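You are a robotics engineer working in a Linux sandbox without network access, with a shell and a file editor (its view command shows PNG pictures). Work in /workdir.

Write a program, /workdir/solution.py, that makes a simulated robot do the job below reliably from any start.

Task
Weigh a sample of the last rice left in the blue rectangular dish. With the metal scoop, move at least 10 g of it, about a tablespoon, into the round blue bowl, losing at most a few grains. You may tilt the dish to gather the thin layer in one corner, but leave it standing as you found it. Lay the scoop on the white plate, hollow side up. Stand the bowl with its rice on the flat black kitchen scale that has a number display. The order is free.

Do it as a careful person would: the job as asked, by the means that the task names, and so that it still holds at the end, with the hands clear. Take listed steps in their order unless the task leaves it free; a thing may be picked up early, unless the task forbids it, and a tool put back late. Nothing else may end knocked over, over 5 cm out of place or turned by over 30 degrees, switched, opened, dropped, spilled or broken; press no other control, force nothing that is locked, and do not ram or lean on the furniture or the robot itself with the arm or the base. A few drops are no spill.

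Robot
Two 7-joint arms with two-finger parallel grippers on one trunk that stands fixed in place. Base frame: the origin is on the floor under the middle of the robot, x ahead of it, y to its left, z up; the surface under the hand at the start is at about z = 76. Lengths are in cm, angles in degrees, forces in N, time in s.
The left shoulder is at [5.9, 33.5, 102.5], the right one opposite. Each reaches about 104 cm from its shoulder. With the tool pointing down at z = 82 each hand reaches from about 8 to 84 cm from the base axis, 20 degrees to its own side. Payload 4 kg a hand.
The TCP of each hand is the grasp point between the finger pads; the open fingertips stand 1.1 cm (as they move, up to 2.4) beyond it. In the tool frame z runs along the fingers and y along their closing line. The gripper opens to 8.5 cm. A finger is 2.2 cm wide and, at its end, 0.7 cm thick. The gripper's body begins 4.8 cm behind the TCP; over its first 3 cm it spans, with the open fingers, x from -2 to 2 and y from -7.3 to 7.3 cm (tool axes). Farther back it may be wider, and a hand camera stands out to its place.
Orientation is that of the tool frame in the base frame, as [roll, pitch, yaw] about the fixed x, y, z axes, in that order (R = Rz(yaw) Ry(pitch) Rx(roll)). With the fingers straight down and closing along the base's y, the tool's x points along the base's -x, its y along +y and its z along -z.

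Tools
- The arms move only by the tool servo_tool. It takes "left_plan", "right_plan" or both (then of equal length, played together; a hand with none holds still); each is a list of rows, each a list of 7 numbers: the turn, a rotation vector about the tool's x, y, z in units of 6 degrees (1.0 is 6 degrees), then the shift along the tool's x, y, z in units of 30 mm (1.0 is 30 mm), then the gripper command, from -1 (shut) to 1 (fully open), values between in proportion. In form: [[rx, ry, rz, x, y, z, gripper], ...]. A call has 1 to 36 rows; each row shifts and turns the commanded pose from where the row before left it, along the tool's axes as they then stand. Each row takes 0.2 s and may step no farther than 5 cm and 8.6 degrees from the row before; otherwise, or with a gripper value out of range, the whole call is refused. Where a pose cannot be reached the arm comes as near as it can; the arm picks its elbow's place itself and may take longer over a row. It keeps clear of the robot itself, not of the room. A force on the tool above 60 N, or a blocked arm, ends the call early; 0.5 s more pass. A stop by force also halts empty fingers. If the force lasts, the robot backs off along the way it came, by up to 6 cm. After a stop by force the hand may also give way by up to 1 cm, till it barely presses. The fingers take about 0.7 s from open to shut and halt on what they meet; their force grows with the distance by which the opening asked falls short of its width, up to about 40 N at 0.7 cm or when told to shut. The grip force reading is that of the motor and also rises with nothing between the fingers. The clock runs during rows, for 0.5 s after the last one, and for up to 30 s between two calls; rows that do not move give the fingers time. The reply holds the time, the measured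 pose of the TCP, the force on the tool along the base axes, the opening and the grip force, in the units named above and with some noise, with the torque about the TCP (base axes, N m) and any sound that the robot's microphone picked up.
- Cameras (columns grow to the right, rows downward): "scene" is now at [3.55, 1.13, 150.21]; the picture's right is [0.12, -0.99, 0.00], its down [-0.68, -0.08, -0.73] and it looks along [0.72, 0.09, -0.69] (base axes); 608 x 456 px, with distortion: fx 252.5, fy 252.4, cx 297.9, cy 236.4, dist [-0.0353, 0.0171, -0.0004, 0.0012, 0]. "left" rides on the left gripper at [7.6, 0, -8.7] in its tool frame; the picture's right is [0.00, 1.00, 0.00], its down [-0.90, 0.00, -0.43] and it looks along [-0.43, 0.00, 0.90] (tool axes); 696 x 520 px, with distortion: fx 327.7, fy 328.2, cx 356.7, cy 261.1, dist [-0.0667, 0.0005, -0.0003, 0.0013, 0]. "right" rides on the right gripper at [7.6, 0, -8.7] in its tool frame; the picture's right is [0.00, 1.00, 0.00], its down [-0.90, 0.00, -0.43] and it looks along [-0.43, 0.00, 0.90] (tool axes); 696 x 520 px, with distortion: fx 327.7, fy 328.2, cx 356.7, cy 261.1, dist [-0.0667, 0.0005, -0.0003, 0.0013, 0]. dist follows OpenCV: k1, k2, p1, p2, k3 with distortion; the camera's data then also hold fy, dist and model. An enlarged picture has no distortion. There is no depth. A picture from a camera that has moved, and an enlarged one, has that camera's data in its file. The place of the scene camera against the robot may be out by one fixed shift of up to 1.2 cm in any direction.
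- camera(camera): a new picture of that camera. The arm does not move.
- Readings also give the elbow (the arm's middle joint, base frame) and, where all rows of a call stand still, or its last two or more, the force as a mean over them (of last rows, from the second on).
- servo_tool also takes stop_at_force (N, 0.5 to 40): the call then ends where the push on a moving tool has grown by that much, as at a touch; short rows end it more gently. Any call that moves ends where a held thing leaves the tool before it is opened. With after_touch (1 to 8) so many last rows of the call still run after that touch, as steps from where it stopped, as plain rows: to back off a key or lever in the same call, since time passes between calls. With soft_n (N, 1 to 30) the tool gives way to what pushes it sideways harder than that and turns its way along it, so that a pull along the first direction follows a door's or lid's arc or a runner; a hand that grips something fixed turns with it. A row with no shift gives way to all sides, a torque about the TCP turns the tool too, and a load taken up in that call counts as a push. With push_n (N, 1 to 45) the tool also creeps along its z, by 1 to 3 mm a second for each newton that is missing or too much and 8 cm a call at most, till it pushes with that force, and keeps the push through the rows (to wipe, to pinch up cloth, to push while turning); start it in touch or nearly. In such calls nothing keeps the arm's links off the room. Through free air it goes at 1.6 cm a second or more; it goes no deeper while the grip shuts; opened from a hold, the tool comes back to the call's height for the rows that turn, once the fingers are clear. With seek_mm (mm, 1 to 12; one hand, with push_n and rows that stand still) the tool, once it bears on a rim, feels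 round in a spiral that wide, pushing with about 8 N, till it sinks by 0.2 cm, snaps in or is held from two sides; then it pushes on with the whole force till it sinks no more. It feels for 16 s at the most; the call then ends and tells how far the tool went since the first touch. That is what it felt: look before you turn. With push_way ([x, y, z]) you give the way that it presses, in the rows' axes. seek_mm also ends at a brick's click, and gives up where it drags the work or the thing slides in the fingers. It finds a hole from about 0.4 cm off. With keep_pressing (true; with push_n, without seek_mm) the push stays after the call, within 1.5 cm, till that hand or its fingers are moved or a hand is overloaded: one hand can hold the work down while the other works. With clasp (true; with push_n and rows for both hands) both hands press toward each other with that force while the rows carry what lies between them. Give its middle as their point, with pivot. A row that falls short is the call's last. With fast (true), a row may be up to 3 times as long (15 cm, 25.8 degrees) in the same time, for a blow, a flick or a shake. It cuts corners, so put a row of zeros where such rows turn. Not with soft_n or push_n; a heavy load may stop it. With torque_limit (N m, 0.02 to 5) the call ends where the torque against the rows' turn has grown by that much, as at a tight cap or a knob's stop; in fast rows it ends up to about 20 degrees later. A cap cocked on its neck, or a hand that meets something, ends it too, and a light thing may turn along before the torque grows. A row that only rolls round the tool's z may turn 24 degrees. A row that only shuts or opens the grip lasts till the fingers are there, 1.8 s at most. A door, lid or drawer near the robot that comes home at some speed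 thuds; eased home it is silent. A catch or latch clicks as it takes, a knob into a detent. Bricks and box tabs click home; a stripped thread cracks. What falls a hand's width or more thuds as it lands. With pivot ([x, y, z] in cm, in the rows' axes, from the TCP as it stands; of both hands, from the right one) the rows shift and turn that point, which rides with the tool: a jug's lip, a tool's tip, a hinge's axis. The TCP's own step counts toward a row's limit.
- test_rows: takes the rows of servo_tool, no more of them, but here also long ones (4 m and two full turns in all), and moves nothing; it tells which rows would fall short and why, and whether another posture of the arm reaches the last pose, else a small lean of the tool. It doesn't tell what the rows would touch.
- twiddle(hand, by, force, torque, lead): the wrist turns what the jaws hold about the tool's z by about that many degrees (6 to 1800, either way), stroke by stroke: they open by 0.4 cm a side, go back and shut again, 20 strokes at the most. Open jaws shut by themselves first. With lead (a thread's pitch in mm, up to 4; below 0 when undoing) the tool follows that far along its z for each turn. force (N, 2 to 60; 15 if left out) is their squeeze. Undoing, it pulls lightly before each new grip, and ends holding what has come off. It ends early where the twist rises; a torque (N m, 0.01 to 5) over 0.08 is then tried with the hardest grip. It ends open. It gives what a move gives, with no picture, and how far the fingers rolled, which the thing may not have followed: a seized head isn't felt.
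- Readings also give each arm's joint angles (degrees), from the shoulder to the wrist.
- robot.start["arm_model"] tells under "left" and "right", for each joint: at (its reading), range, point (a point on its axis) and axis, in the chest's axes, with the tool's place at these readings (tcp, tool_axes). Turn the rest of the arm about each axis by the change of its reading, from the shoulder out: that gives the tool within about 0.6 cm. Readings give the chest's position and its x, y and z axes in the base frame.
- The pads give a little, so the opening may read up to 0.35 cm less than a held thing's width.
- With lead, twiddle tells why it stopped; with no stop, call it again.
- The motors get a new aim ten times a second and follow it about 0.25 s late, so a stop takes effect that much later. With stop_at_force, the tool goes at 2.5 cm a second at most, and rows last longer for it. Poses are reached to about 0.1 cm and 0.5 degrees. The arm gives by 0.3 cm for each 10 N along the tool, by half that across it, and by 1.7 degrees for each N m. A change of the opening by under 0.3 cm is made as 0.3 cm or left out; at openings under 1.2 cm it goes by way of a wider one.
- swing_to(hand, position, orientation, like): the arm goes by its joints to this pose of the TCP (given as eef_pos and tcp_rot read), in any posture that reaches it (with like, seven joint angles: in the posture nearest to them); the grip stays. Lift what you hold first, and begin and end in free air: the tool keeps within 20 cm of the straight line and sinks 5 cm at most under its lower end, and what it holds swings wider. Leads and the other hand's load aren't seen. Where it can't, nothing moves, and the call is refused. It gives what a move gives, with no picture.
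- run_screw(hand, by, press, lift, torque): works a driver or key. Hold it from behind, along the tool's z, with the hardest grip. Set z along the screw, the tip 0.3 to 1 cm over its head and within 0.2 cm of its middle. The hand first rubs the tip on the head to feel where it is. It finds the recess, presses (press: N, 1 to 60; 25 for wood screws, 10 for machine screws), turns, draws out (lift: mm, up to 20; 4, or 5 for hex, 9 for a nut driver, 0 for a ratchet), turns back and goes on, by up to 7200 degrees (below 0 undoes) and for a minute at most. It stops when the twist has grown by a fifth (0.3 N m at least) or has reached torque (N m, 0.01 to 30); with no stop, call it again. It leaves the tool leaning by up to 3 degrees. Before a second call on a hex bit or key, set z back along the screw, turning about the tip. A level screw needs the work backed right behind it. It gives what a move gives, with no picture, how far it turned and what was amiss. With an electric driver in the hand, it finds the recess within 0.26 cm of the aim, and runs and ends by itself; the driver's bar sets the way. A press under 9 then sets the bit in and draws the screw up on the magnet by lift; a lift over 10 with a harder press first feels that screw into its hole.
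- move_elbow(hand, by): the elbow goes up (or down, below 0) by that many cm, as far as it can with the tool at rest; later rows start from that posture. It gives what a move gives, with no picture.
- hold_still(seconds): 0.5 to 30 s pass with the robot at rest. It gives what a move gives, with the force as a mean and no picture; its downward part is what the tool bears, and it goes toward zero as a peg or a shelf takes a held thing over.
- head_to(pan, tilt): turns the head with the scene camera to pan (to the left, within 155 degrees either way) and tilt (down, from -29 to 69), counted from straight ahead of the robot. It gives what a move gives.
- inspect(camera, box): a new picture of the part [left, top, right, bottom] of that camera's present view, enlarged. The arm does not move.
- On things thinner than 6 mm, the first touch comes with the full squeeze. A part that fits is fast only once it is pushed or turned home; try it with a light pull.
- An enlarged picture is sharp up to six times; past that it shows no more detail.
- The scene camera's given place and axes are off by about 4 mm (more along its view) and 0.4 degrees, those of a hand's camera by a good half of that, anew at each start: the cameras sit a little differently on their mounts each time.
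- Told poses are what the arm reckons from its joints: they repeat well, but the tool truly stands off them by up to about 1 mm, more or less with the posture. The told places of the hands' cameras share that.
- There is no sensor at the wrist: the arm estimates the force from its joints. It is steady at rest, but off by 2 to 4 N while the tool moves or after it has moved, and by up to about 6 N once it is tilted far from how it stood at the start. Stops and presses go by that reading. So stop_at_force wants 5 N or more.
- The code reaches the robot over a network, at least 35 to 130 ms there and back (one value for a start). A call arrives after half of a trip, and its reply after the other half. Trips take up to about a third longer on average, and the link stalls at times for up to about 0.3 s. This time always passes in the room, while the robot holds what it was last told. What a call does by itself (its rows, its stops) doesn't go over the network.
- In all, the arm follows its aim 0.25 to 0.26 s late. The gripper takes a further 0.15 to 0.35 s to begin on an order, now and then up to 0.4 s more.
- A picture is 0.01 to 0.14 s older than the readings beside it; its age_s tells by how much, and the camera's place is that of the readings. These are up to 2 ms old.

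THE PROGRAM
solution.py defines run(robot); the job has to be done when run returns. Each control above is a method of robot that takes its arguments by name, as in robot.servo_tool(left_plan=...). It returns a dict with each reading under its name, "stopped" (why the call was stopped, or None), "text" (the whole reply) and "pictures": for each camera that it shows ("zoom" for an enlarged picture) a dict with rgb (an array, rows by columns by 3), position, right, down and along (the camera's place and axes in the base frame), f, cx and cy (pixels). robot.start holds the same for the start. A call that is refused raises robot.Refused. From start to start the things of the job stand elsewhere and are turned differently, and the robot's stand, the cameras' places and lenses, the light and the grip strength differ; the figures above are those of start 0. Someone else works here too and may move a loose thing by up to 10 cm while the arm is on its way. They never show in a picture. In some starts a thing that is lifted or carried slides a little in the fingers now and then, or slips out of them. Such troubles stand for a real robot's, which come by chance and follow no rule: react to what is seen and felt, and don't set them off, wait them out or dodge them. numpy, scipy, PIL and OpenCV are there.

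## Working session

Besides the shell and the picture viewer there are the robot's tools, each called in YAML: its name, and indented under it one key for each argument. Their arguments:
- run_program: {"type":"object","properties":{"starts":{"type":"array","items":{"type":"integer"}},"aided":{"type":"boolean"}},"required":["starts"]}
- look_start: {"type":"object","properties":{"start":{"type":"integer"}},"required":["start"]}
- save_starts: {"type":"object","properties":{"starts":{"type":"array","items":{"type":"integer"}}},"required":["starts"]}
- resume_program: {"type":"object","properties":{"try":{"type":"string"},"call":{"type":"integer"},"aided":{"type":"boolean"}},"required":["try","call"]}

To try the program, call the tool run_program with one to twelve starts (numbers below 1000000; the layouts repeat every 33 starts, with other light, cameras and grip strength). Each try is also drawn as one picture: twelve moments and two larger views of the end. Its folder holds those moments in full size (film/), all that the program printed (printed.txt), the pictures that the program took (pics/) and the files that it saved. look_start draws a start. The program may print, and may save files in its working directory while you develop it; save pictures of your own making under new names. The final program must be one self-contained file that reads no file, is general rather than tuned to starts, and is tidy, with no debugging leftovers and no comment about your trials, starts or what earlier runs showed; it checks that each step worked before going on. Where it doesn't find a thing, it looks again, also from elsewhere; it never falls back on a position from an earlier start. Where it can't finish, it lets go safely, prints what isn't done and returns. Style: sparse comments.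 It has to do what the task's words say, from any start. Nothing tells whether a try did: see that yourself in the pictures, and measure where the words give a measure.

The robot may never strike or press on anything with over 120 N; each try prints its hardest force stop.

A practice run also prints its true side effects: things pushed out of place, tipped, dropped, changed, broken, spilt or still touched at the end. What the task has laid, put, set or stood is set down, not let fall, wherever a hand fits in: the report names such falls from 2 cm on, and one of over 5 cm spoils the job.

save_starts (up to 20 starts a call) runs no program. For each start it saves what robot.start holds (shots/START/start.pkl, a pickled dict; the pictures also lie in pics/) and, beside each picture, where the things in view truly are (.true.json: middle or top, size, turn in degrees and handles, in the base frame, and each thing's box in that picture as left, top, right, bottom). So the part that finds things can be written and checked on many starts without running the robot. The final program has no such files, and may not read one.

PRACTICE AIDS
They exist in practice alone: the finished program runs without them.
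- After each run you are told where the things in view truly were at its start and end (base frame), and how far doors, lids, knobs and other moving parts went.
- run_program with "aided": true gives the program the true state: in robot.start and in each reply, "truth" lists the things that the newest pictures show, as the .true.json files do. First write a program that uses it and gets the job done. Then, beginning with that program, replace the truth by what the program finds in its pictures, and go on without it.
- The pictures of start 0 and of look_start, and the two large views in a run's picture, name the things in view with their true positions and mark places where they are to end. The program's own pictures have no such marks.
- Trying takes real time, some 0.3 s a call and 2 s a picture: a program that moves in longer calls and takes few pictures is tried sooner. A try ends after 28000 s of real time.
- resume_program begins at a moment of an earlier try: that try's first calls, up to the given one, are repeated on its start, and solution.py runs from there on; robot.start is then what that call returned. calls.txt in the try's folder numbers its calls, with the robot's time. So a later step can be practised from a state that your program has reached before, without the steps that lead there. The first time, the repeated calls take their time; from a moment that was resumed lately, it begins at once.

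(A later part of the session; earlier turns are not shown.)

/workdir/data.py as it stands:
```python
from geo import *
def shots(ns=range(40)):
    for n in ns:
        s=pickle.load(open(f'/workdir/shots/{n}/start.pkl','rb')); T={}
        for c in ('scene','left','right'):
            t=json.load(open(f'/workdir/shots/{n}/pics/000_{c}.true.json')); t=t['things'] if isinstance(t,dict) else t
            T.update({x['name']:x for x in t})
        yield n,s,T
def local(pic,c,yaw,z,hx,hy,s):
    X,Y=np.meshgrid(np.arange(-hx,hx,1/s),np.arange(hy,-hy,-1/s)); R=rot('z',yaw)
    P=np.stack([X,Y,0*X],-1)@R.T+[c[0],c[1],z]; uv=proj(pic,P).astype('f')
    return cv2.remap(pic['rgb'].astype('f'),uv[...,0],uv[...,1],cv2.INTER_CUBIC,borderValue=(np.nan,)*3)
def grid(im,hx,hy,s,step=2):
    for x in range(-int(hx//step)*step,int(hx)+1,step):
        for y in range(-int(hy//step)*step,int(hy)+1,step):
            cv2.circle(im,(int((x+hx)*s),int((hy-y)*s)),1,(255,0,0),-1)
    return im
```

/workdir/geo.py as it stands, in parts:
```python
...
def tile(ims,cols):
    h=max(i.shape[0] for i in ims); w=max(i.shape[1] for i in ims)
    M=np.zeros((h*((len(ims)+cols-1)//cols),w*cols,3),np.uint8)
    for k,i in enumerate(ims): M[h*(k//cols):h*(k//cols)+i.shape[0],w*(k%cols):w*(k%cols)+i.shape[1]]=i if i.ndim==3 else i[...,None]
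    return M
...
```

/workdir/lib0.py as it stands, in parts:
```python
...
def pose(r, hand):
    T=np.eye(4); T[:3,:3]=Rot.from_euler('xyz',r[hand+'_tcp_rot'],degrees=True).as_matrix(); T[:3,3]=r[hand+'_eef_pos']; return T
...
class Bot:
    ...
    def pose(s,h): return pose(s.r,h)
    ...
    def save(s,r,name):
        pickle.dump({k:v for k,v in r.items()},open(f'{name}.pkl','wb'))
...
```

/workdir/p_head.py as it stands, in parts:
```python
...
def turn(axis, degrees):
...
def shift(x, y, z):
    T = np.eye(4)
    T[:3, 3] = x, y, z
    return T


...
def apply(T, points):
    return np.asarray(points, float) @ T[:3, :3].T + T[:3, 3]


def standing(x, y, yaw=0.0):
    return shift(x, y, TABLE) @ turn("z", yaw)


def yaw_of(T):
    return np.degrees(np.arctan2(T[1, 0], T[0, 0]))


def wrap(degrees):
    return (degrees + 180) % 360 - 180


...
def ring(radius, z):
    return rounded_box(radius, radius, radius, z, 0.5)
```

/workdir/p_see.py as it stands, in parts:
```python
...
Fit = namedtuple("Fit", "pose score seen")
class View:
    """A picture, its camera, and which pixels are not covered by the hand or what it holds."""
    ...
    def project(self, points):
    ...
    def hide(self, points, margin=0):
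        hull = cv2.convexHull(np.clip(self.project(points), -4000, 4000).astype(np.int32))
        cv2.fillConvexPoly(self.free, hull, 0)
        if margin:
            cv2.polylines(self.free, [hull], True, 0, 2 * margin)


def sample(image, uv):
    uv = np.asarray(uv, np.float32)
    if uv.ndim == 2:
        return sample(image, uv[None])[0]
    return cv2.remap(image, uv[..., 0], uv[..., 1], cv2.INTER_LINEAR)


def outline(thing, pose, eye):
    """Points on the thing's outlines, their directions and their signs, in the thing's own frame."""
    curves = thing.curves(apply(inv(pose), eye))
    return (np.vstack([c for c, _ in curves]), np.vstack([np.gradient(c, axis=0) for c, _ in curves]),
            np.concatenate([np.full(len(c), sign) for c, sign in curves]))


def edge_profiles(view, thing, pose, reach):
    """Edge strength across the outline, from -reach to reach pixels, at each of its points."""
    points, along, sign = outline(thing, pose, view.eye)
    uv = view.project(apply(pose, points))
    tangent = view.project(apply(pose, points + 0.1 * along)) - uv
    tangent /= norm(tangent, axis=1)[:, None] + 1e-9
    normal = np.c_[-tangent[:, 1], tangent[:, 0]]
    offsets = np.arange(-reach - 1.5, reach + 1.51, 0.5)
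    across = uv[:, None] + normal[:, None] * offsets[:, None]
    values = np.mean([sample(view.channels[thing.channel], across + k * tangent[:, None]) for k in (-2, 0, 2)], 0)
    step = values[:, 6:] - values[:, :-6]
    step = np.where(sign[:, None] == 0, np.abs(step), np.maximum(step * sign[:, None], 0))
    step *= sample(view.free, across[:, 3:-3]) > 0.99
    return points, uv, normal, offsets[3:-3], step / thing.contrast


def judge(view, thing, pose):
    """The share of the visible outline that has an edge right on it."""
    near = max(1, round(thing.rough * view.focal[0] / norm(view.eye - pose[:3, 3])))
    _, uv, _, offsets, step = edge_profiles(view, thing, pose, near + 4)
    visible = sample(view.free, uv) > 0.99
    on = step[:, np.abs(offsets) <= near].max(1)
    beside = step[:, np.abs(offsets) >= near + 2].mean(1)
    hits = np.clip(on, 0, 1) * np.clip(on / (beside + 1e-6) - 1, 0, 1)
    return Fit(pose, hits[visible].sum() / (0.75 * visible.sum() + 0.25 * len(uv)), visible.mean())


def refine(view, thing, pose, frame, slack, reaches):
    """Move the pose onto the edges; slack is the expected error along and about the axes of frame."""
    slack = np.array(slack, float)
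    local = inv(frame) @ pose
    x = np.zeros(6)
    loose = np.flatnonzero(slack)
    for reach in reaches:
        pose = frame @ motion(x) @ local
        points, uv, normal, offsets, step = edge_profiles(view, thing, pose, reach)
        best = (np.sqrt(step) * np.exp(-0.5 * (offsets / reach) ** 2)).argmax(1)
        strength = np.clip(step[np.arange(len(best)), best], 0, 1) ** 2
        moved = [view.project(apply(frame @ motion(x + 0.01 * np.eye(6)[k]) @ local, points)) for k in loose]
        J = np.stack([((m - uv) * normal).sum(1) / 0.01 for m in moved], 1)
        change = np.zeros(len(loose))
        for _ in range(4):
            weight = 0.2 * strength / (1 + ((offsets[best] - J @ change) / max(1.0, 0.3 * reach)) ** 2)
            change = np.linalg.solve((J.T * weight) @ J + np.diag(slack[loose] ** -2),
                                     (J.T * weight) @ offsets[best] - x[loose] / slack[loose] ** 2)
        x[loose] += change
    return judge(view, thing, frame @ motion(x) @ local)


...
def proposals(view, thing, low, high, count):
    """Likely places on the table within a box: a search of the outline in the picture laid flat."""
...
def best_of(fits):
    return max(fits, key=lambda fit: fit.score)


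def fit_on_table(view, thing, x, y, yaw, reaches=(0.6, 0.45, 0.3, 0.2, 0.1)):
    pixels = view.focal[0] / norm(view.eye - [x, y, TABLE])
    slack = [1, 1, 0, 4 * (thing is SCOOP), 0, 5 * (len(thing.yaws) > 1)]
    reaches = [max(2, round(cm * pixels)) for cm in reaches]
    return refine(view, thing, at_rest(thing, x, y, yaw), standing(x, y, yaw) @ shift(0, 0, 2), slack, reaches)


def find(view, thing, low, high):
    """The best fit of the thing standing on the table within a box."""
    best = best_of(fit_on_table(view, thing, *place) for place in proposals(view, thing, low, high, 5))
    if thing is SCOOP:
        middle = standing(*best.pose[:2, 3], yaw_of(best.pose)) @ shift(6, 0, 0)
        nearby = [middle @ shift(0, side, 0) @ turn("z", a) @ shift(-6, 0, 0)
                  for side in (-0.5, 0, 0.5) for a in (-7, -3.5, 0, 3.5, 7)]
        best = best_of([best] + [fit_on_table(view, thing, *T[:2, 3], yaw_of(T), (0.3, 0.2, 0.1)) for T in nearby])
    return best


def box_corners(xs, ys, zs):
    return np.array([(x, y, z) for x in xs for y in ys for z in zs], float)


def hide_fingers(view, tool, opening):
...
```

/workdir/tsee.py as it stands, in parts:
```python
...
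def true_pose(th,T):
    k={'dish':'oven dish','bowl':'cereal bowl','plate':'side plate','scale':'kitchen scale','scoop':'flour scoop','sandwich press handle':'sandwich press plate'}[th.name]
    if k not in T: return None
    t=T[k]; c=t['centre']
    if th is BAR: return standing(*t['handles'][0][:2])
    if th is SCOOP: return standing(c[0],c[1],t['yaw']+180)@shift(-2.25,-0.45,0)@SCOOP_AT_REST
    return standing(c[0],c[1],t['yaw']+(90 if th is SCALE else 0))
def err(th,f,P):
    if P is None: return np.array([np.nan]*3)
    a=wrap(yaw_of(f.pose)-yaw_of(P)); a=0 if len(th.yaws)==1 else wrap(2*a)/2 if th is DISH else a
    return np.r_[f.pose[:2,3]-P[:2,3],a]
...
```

View /workdir/v/a.png

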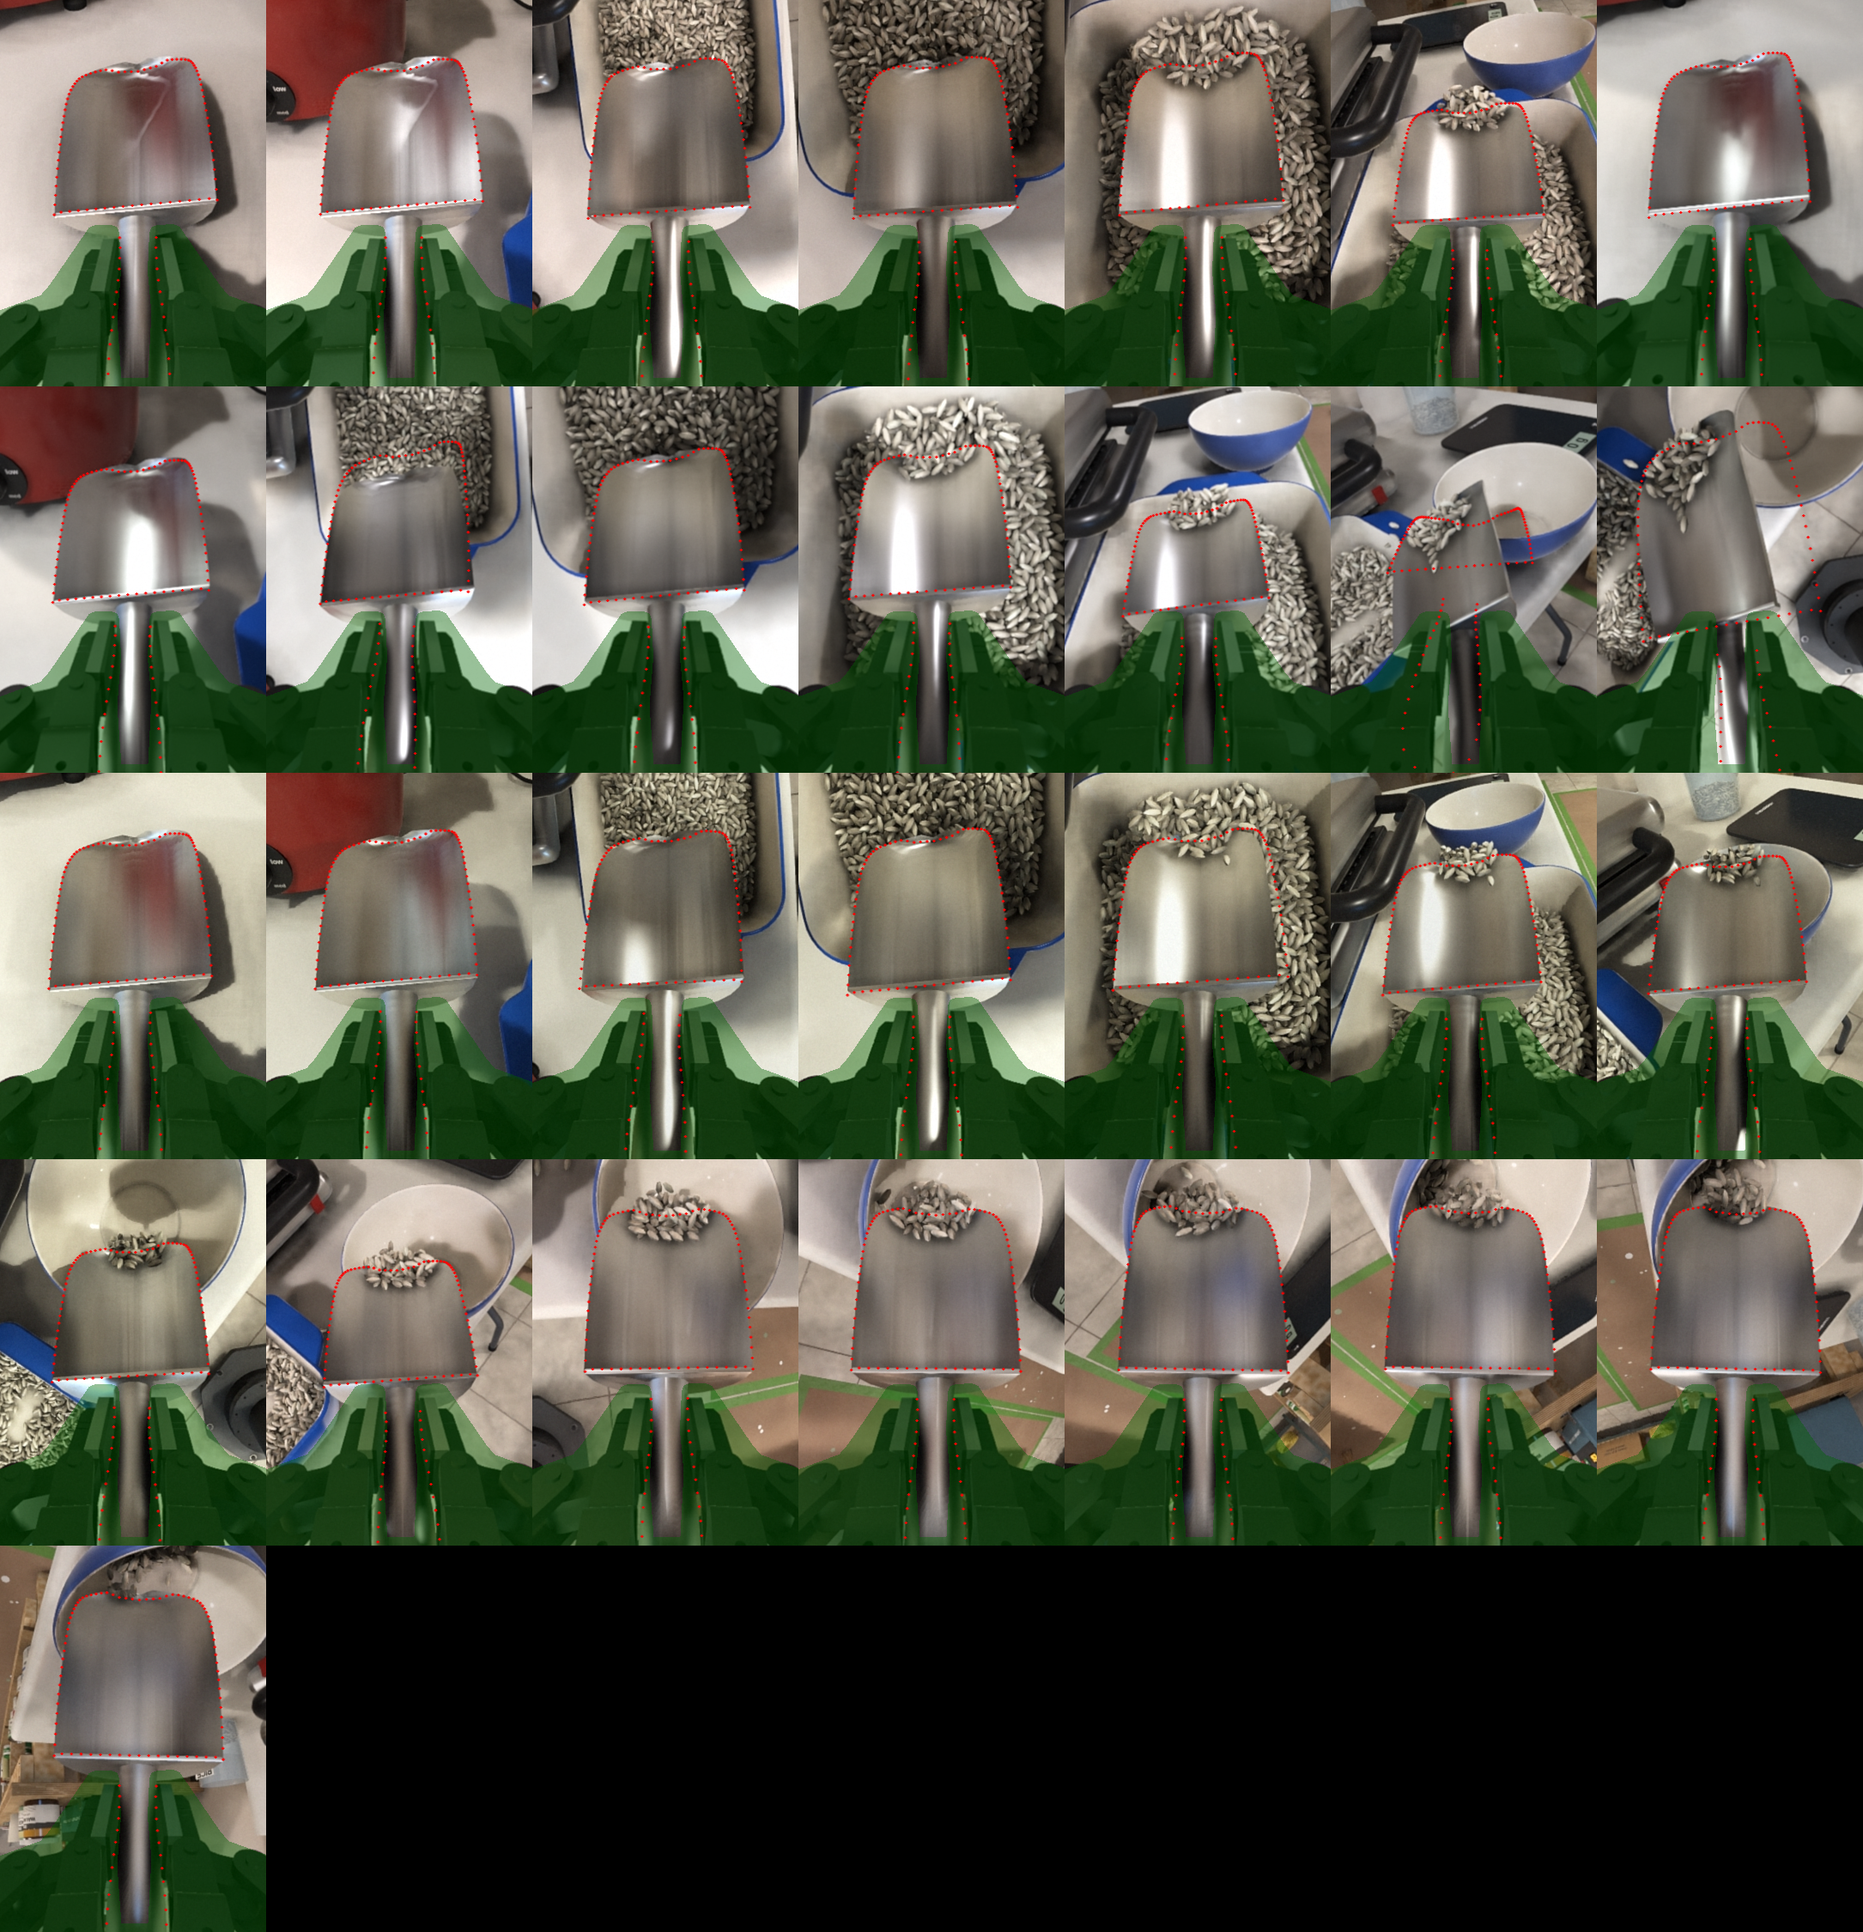

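```bash
cd /workdir && python3 - <<'E'
s=open('p_see.py').read()
a=s.index('def edge_profiles'); b=s.index('def refine')
s=s[:a]+'''def edge_profiles(view, thing, pose, reach):
    """How much each spot within reach pixels across the outline looks like an edge with a smooth side."""
    points, along, sign = outline(thing, pose, view.eye)
    uv = view.project(apply(pose, points))
    tangent = view.project(apply(pose, points + 0.1 * along)) - uv
    tangent /= norm(tangent, axis=1)[:, None] + 1e-9
    normal = np.c_[-tangent[:, 1], tangent[:, 0]]
    offsets = np.arange(-reach - 11.5, reach + 11.51, 0.5)
    across = uv[:, None] + normal[:, None] * offsets[:, None]
    values = np.mean([sample(view.channels[thing.channel], across + k * tangent[:, None]) for k in (-2, 0, 2)], 0)
    step = (values[:, 6:] - values[:, :-6]) / thing.contrast
    rough = cv2.blur(np.abs(step), (15, 1))
    rough = np.minimum(rough[:, 7:-33], rough[:, 33:-7])
    step = np.where(sign[:, None] == 0, np.abs(step), np.maximum(step * sign[:, None], 0))[:, 20:-20]
    step *= np.clip(0.5 * step / (rough + 1e-6) - 0.8, 0, 1) * (sample(view.free, across[:, 23:-23]) > 0.99)
    return points, uv, normal, offsets[23:-23], step


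def judge(view, thing, pose):
    """The share of the visible outline that has an edge right on it."""
    near = max(1, round(thing.rough * view.focal[0] / norm(view.eye - pose[:3, 3])))
    _, uv, _, _, step = edge_profiles(view, thing, pose, near)
    visible = sample(view.free, uv) > 0.99
    hits = np.minimum(step.max(1), 1)[visible].sum()
    return Fit(pose, hits / (0.75 * visible.sum() + 0.25 * len(uv)), visible.mean())


'''+s[b:]
s=s.replace("best = (np.sqrt(step) * np.exp","best = ((np.minimum(step, 1) + 0.3 * np.sqrt(step)) * np.exp")
open('p_see.py','w').write(s)
E
python3 thand.py; python3 tsee.py "(13,19,37)" | awk '/\*/ || NR<6'
```

```text
005_start7/shut.pkl          0.88 0.71 [ 0.1  -0.1  -0.05] [0.2 1.1 0.9] err [ 0.  -0.3 -0.2] [ 0.  -0.2  0. ] 0.36s
005_start7/lifted.pkl        0.87 0.70 [ 0.07 -0.07 -0.04] [2.  1.4 0.7] err [ 0.  -0.2 -0.1] [-0.  -0.2  0.1] 0.36s
005_start7/above.pkl         0.80 0.75 [-0.02 -0.13 -0.46] [ 1.6 -1.4  1. ] err [-0.1  0.2 -0.2] [-0.1  0.3 -0.3] 0.36s
005_start7/in.pkl            0.74 0.70 [-0.12 -0.08 -0.13] [ 3.2 -0.5  0.2] err [-0.1  0.2  0.1] [-0.1  0.2  0.1] 0.35s
005_start7/pushed.pkl        0.80 0.70 [ 0.02 -0.05 -0.  ] [ 1.1 -0.7 -0.3] err [-0.1  0.  -0. ] [0.  0.1 0.1] 0.38s
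005_start7/raised.pkl        0.83 0.70 [-0.25  0.13 -0.6 ] [ 8.9 12.9 -0.3] err [-0.   0.1 -0.2] [ 0.1  0.1 -0.1] 0.37s
005_start8/shut.pkl          0.87 0.70 [-0.01  0.05 -0.06] [-1.1 -0.2  0.5] err [-0.1 -0.  -0.1] [-0.1  0.  -0. ] 0.35s
005_start8/lifted.pkl        0.86 0.70 [ 0.16  0.1  -0.13] [0.  5.3 1.5] err [ 0.1 -0.  -0. ] [0.1 0.1 0.1] 0.35s
005_start8/above.pkl         0.72 0.70 [ 0.11  0.12 -0.25] [-2.2  7.3  2. ] err [-0.  -0.1 -0.1] [ 0.  -0.1  0. ] 0.36s
005_start8/in.pkl            0.79 0.70 [ 0.15  0.07 -0.03] [0.6 3.  0.7] err [-0.  -0.1 -0.1] [ 0.  -0.2  0. ] 0.35s
005_start8/pushed.pkl        0.82 0.70 [ 0.15  0.12 -0.08] [1.7 1.  0.1] err [-0.  -0.1 -0.1] [ 0.1 -0.1  0. ] 0.33s
005_start8/raised.pkl        0.78 0.70 [-0.1   0.18 -0.78] [-0.6 15.6  3.5] err [-0.  -0.1 -0.1] [-0.  -0.1 -0.1] 0.36s
005_start8/over.pkl          0.62 0.62 [-1.21 -0.07 -0.11] [ 1.9 15.8  3.1] err [-0.9 -0.1  0.7] [-0.5  0.3  1.3] 0.37s
005_start8/poured.pkl        0.55 0.69 [-1.47  0.06  1.46] [-18.   -8.9  -2.3] err [-0.  -1.8  2.9] [ 1.1 -1.1  3.5] 0.36s
005_start11/shut.pkl         0.89 0.70 [-0.02  0.15  0.01] [0.4 0.8 0.5] err [-0.1  0.1 -0.1] [-0.1  0.2  0. ] 0.31s
005_start11/lifted.pkl       0.86 0.70 [ 0.02  0.16 -0.05] [-0.2  0.5  0.6] err [-0.1  0.1 -0.1] [-0.1  0.2 -0.1] 0.34s
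005_start11/above.pkl        0.83 0.70 [-0.02  0.28 -0.17] [ 2.  -0.3 -0.7] err [-0.   0.1 -0.2] [ 0.2  0.1 -0.1] 0.33s
005_start11/in.pkl           0.78 0.70 [-0.03  0.12  0.02] [-0.1  0.4  0.7] err [-0.1 -0.  -0.1] [ 0. -0. -0.] 0.36s
005_start11/pushed.pkl       0.84 0.70 [-0.1   0.16 -0.01] [ 1.7 -0.7 -0.1] err [-0.1 -0.  -0. ] [ 0.1  0.1 -0.1] 0.36s
005_start11/raised.pkl       0.79 0.70 [-0.15  0.16 -0.24] [2.9 6.3 1.5] err [-0.1 -0.1 -0.1] [-0.  0.  0.] 0.37s
005_start11/over.pkl         0.73 0.70 [-0.08  0.19 -0.36] [4.  5.7 1.4] err [ 0.   0.1 -0.1] [ 0.   0.1 -0.2] 0.41s
005_start11/poured.pkl       0.85 0.70 [-0.19  0.23 -0.58] [3.9 4.9 1.1] err [-0.1  0.2 -0.2] [-0.1  0.4 -0.2] 0.39s
008_start7/a.pkl             0.71 0.70 [-0.36  0.2  -0.47] [10.7 11.8  1.2] err [-0.2  0.  -0.1] [-0.   0.1  0.1] 0.34s
008_start7/b.pkl             0.74 0.72 [-0.02 -0.08 -0.29] [ 3.5 -5.4  0.4] err [-0.1 -0.3 -0.1] [-0.2 -0.4 -0.2] 0.36s
008_start7/c.pkl             0.81 0.70 [-0.06 -0.07 -0.09] [14.3 -4.8 -0.4] err [ 0.1 -0.3  0.1] [-0.  -0.3  0.1] 0.34s
008_start7/d.pkl             0.83 0.70 [-0.09 -0.08 -0.07] [12.1 -4.1 -1. ] err [ 0.1 -0.3  0.1] [ 0.1 -0.3  0.2] 0.36s
008_start7/e.pkl             0.83 0.70 [-0.25 -0.07 -0.22] [11.5 -5.2 -1.2] err [ 0.  -0.4  0.2] [-0.  -0.4  0.3] 0.34s
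008_start7/f.pkl             0.85 0.70 [-0.09 -0.07 -0.05] [11.1 -3.9 -1.3] err [ 0.2 -0.2  0.1] [ 0.1 -0.1  0.2] 0.37s
008_start7/g.pkl             0.86 0.70 [-0.08 -0.06 -0.09] [11.9 -4.  -1.3] err [ 0.3 -0.2  0.1] [ 0.2 -0.1  0.2] 0.38s
 0 | pla 0.69 0.82  -0.2  -0.3    0  | sco 0.91 1.00  -0.2  -0.1    0  | dis 0.80 0.54  -0.3  -0.1   -0  | bow 0.81 1.00  -0.2  -0.2    0  | sca 0.85 0.72  -0.3  -0.1    0  | san 0.80 0.49  -0.3  -0.3    1 
 1 | pla 0.54 0.88  -0.1  -0.2    0  | sco 0.97 1.00  -0.4  -0.1   -0  | dis 0.79 0.66  -0.2  -0.4   -1  | bow 0.65 1.00  -0.1  -0.0    0  | sca 0.93 0.81  -0.3   0.4   -0  | san 0.74 0.45  -0.3   0.3   -3 
 2 | pla 0.64 0.80   0.2  -0.6    0  | sco 0.90 0.96   0.4  -0.3    3  | dis 0.91 0.85  -0.3  -0.2   -1  | bow 0.67 0.52   2.2 -36.2    0* | sca 0.87 0.69   nan   nan  nan  | san 0.90 0.78  -0.5  -0.0   -0 
 3 | pla 0.62 0.82  -0.4   0.0    0  | sco 0.86 1.00  -0.0  -0.2   -0  | dis 0.69 0.43   0.2   0.0   -1  | bow 0.60 0.85   0.3  -0.0    0  | sca 0.91 0.82   0.0  -0.1   -1  | san 0.54 0.47   0.1  -2.8    4*
 4 | pla 0.82 0.53  -0.1   0.1    0  | sco 0.89 0.88  -0.4  -0.3    2  | dis 0.86 0.65   0.2  -0.4   -1  | bow 0.68 1.00  -0.1  -0.5    0  | sca 0.73 0.49   nan   nan  nan  | san 0.79 0.74   nan   nan  nan 
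 7 | pla 0.87 1.00   0.2  -0.3    0  | sco 0.80 1.00   0.0  -1.3   -1* | dis 0.89 0.82   0.2   0.1   -1  | bow 0.74 1.00   0.2   0.2    0  | sca 0.86 0.71   0.1   0.5    1  | san 0.84 0.56   0.1   0.2   -1 
13 | pla 0.86 0.78  -0.1   0.3    0  | sco 0.77 0.79   0.4  -0.8   13* | dis 0.79 0.65   0.4   0.3   -0  | bow 0.68 1.00   0.4   0.1    0  | sca 0.87 0.84   0.4  -0.0    0  | san 0.79 0.56   0.5   0.3    0 
14 | pla 0.54 1.00  20.4 -35.4    0* | sco 0.92 0.82   0.7  -0.1   -0  | dis 0.71 0.49  -0.1  -0.0    0  | bow 0.64 1.00  -0.1   0.2    0  | sca 0.89 0.84  -0.3   0.1   -1  | san 0.73 0.44  -0.3   0.2   -1 
16 | pla 0.63 0.80  -0.5  -0.3    0  | sco 0.93 1.00  -0.2  -0.3    1  | dis 0.70 0.45  -0.0  -0.0   -1  | bow 0.69 0.92  -0.1  -0.0    0  | sca 0.87 0.69  -0.2  -0.1   -0  | san 0.68 0.60   4.3  -0.1   -1*
25 | pla 0.90 0.99  -0.3  -0.4    0  | sco 0.93 1.00   0.0  -0.4    0  | dis 0.86 0.68   0.1  -0.0   -1  | bow 0.66 1.00   0.1   0.1    0  | sca 0.87 0.81   0.0   0.1   -1  | san 0.65 0.60   3.8  -2.8   -2*
28 | pla 0.89 0.82   0.1   0.1    0  | sco 0.94 1.00   0.1  -0.1    1  | dis 0.73 0.51   0.4   0.5   -0  | bow 0.67 1.00   0.2   0.2    0  | sca 0.89 0.71   0.2  -0.3    0  | san 0.64 0.66   5.0  -0.1   -0*
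30 | pla 0.73 0.63   0.4  -0.2    0  | sco 0.75 1.00   0.2  -2.1   -1* | dis 0.68 0.38  -0.3   0.4   -1  | bow 0.70 0.78  -0.2   0.2    0  | sca 0.93 0.79  -0.2  -0.1    0  | san 0.42 1.00 -14.4 -33.2    2*
37 | pla 0.48 0.67   1.9 -14.6    0* | sco 0.95 1.00   0.0  -0.0   -0  | dis 0.70 0.40  -0.1  -0.1    0  | bow 0.78 1.00   0.0  -0.3    0  | sca 0.80 0.76   0.0  -0.3    1  | san 0.64 0.44   4.0  -0.1   -1*
```

```bash
cd /workdir && python3 - <<'E'
s=open('p_see.py').read()
a=s.index('def find(');b=s.index('def box_corners')
s=s[:a]+'''def find(view, thing, low, high):
    """The best fit of the thing standing on the table within a box."""
    best = best_of(fit_on_table(view, thing, *place) for place in proposals(view, thing, low, high, 6))
    if thing is SCOOP:
        # its shadow and highlights run alongside its true edges
        for sides, angles in (((-2, -1, 0, 1, 2), (-12, -6, 0, 6, 12)), ((-0.4, 0, 0.4), (-3, 0, 3))):
            middle = level(best.pose) @ shift(6, 0, 0)
            nearby = [middle @ shift(0, side, 0) @ turn("z", a) @ shift(-6, 0, 0) for side in sides for a in angles]
            best = best_of([best] + [fit_on_table(view, thing, *T[:2, 3], yaw_of(T), (0.45, 0.3, 0.2, 0.1))
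                                     for T in nearby])
    return best


'''+s[b:]
open('p_see.py','w').write(s)
s=open('p_head.py').read()
s=s.replace('''def wrap(''','''def level(T):
    return standing(*T[:2, 3], yaw_of(T))


def wrap(''')
open('p_head.py','w').write(s)
E
python3 tsee.py "(7,13,30)" | awk '/\*/ || NR>40'; python3 - <<'E'
import sys; sys.path.insert(0,'/workdir')
from tsee import *
E=[]
for n,s,T in shots():
    v=View(s['pictures']['left']); hide_fingers(v,rpose(s,'left'),8.5); P=true_pose(SCOOP,T)
    f=find(v,SCOOP,(46,0),(80,75)); g=fit_on_table(v,SCOOP,*P[:2,3],yaw_of(P)); E.append(np.r_[err(SCOOP,f,P),f.score,g.score])
E=np.array(E); print(np.round(E.mean(0),2),np.round(E.std(0),2),np.round(np.abs(E).max(0),2),E[:,3].min(),(E[:,4]-E[:,3]).max())
E
```

```text
 2 | pla 0.64 0.80   0.2  -0.6    0  | sco 0.90 0.96   0.4  -0.3    3  | dis 0.91 0.85  -0.3  -0.2   -1  | bow 0.67 0.52   2.2 -36.2    0* | sca 0.87 0.69   nan   nan  nan  | san 0.90 0.78  -0.5  -0.0   -0 
 3 | pla 0.62 0.82  -0.4   0.0    0  | sco 0.87 1.00  -0.1  -0.2   -0  | dis 0.69 0.43   0.2   0.0   -1  | bow 0.60 0.85   0.3  -0.0    0  | sca 0.91 0.82   0.0  -0.1   -1  | san 0.54 0.47   0.1  -2.8    4*
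 6 | pla 0.72 0.66  -0.3   0.0    0  | sco 0.97 1.00  -0.1  -0.2    0  | dis 0.81 0.64   0.0   0.1   -0  | bow 0.74 1.00  -0.0  -0.1    0  | sca 0.83 0.84  -0.2  -0.2    0  | san 0.70 0.55  -0.0  -2.7    3*
14 | pla 0.54 1.00  20.4 -35.4    0* | sco 0.92 0.82   0.7  -0.2   -1  | dis 0.71 0.49  -0.1  -0.0    0  | bow 0.64 1.00  -0.1   0.2    0  | sca 0.89 0.84  -0.3   0.1   -1  | san 0.73 0.44  -0.3   0.2   -1 
16 | pla 0.63 0.80  -0.5  -0.3    0  | sco 0.92 1.00  -0.3  -0.3    0  | dis 0.70 0.45  -0.0  -0.0   -1  | bow 0.69 0.92  -0.1  -0.0    0  | sca 0.87 0.69  -0.2  -0.1   -0  | san 0.68 0.60   4.3  -0.1   -1*
25 | pla 0.90 0.99  -0.3  -0.4    0  | sco 0.93 1.00   0.0  -0.4    1  | dis 0.86 0.68   0.1  -0.0   -1  | bow 0.66 1.00   0.1   0.1    0  | sca 0.87 0.81   0.0   0.1   -1  | san 0.65 0.60   3.8  -2.8   -2*
28 | pla 0.89 0.82   0.1   0.1    0  | sco 0.94 1.00   0.1  -0.2   -1  | dis 0.73 0.51   0.4   0.5   -0  | bow 0.67 1.00   0.2   0.2    0  | sca 0.89 0.71   0.2  -0.3    0  | san 0.64 0.66   5.0  -0.1   -0*
30 | pla 0.73 0.63   0.4  -0.2    0  | sco 0.91 0.83   0.4  -0.3   -1  | dis 0.68 0.38  -0.3   0.4   -1  | bow 0.70 0.78  -0.2   0.2    0  | sca 0.93 0.79  -0.2  -0.1    0  | san 0.42 1.00 -14.4 -33.2    2*
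37 | pla 0.48 0.67   1.9 -14.6    0* | sco 0.95 1.00   0.0  -0.0   -1  | dis 0.70 0.40  -0.1  -0.1    0  | bow 0.78 1.00   0.0  -0.3    0  | sca 0.80 0.76   0.0  -0.3    1  | san 0.64 0.44   4.0  -0.1   -1*
{'plate': 0.0688592529999994, 'scoop': 0.3166958539999989, 'dish': 0.09001330999999979, 'bowl': 0.06373543000000126, 'scale': 0.12435507500000043, 'sandwich press handle': 0.07392068800000118}
[ 0.01 -0.23  0.04  0.92  0.91] [0.25 0.23 1.2  0.04 0.05] [0.7  0.88 4.78 0.98 0.97] 0.8008555674499094 0.014197088328288365
```

```bash
cd /workdir && python3 - <<'E'
import sys; sys.path.insert(0,'/workdir')
from tsee import *
D=list(shots())
for k,c in ((0,.08),(0.3,.1),(0.6,.12),(1,.15),(1,.25)):
    B=BOWL._replace(contrast=c); E=[]
    for n,s,T in D:
        v=View(s['pictures']['right']); hide_fingers(v,rpose(s,'right'),8.5); P=true_pose(BOWL,T)
        v.channels['blue']=v.channels['blue']-k*v.channels['light']
        f=find(v,B,(46,-62),(80,22)); e=norm(err(BOWL,f,P)[:2])
        v.hide(apply(P,ring(8.5,6.8))); g=find(v,B,(46,-62),(80,22))
        for th in (DISH,SCALE):
            Q=true_pose(th,T)
            if Q is not None: v.hide(apply(Q,np.vstack([c for c,_ in th.curves(0)])),4)
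        h=find(v,B,(46,-62),(80,22))
        E.append((f.score,e,g.score,h.score))
    E=np.array(E); print(k,c,'true',np.round(np.percentile(E[:,0],[0,10,50]),2),'err',np.round(np.percentile(E[:,1],[50,100]),2),'false',np.round(np.percentile(E[:,2],[50,90,100]),2),np.round(np.percentile(E[:,3],[50,90,100]),2))
ims=[]
for n,s,T in D[:6]:
    v=View(s['pictures']['right']); P=true_pose(BOWL,T); f=fit_on_table(v,BOWL,*P[:2,3],0); uv=v.project(apply(f.pose,ring(8.5,6.8))); a=np.maximum(uv.min(0),0).astype(int); b=uv.max(0).astype(int)
    im=cv2.resize(v.rgb,None,fx=3,fy=3,interpolation=cv2.INTER_CUBIC); _,u,_,_,st=edge_profiles(v,BOWL,f.pose,2)
    for p,h in zip(u,st.max(1)): cv2.circle(im,tuple(((p+.5)*3).astype(int).tolist()),1,(0,255,0) if h>.7 else (255,0,0),-1)
    ims.append(im[3*a[1]:3*b[1],3*a[0]:3*b[0]])
save('v/a.png',tile(ims,3))
E
```

```text
0 0.08 true [0.57 0.62 0.68] err [ 0.24 36.24] false [0.47 0.59 0.67] [0.47 0.59 0.67]
0.3 0.1 true [0.77 0.81 0.94] err [0.27 0.55] false [0.46 0.51 0.59] [0.39 0.45 0.63]
0.6 0.12 true [0.77 0.92 0.99] err [0.26 0.53] false [0.47 0.57 0.65] [0.38 0.48 0.65]
1 0.15 true [0.81 0.94 1.  ] err [0.27 0.53] false [0.48 0.57 0.65] [0.41 0.5  0.64]
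1 0.25 true [0.66 0.9  0.98] err [0.25 0.54] false [0.43 0.53 0.58] [0.37 0.47 0.64]
```

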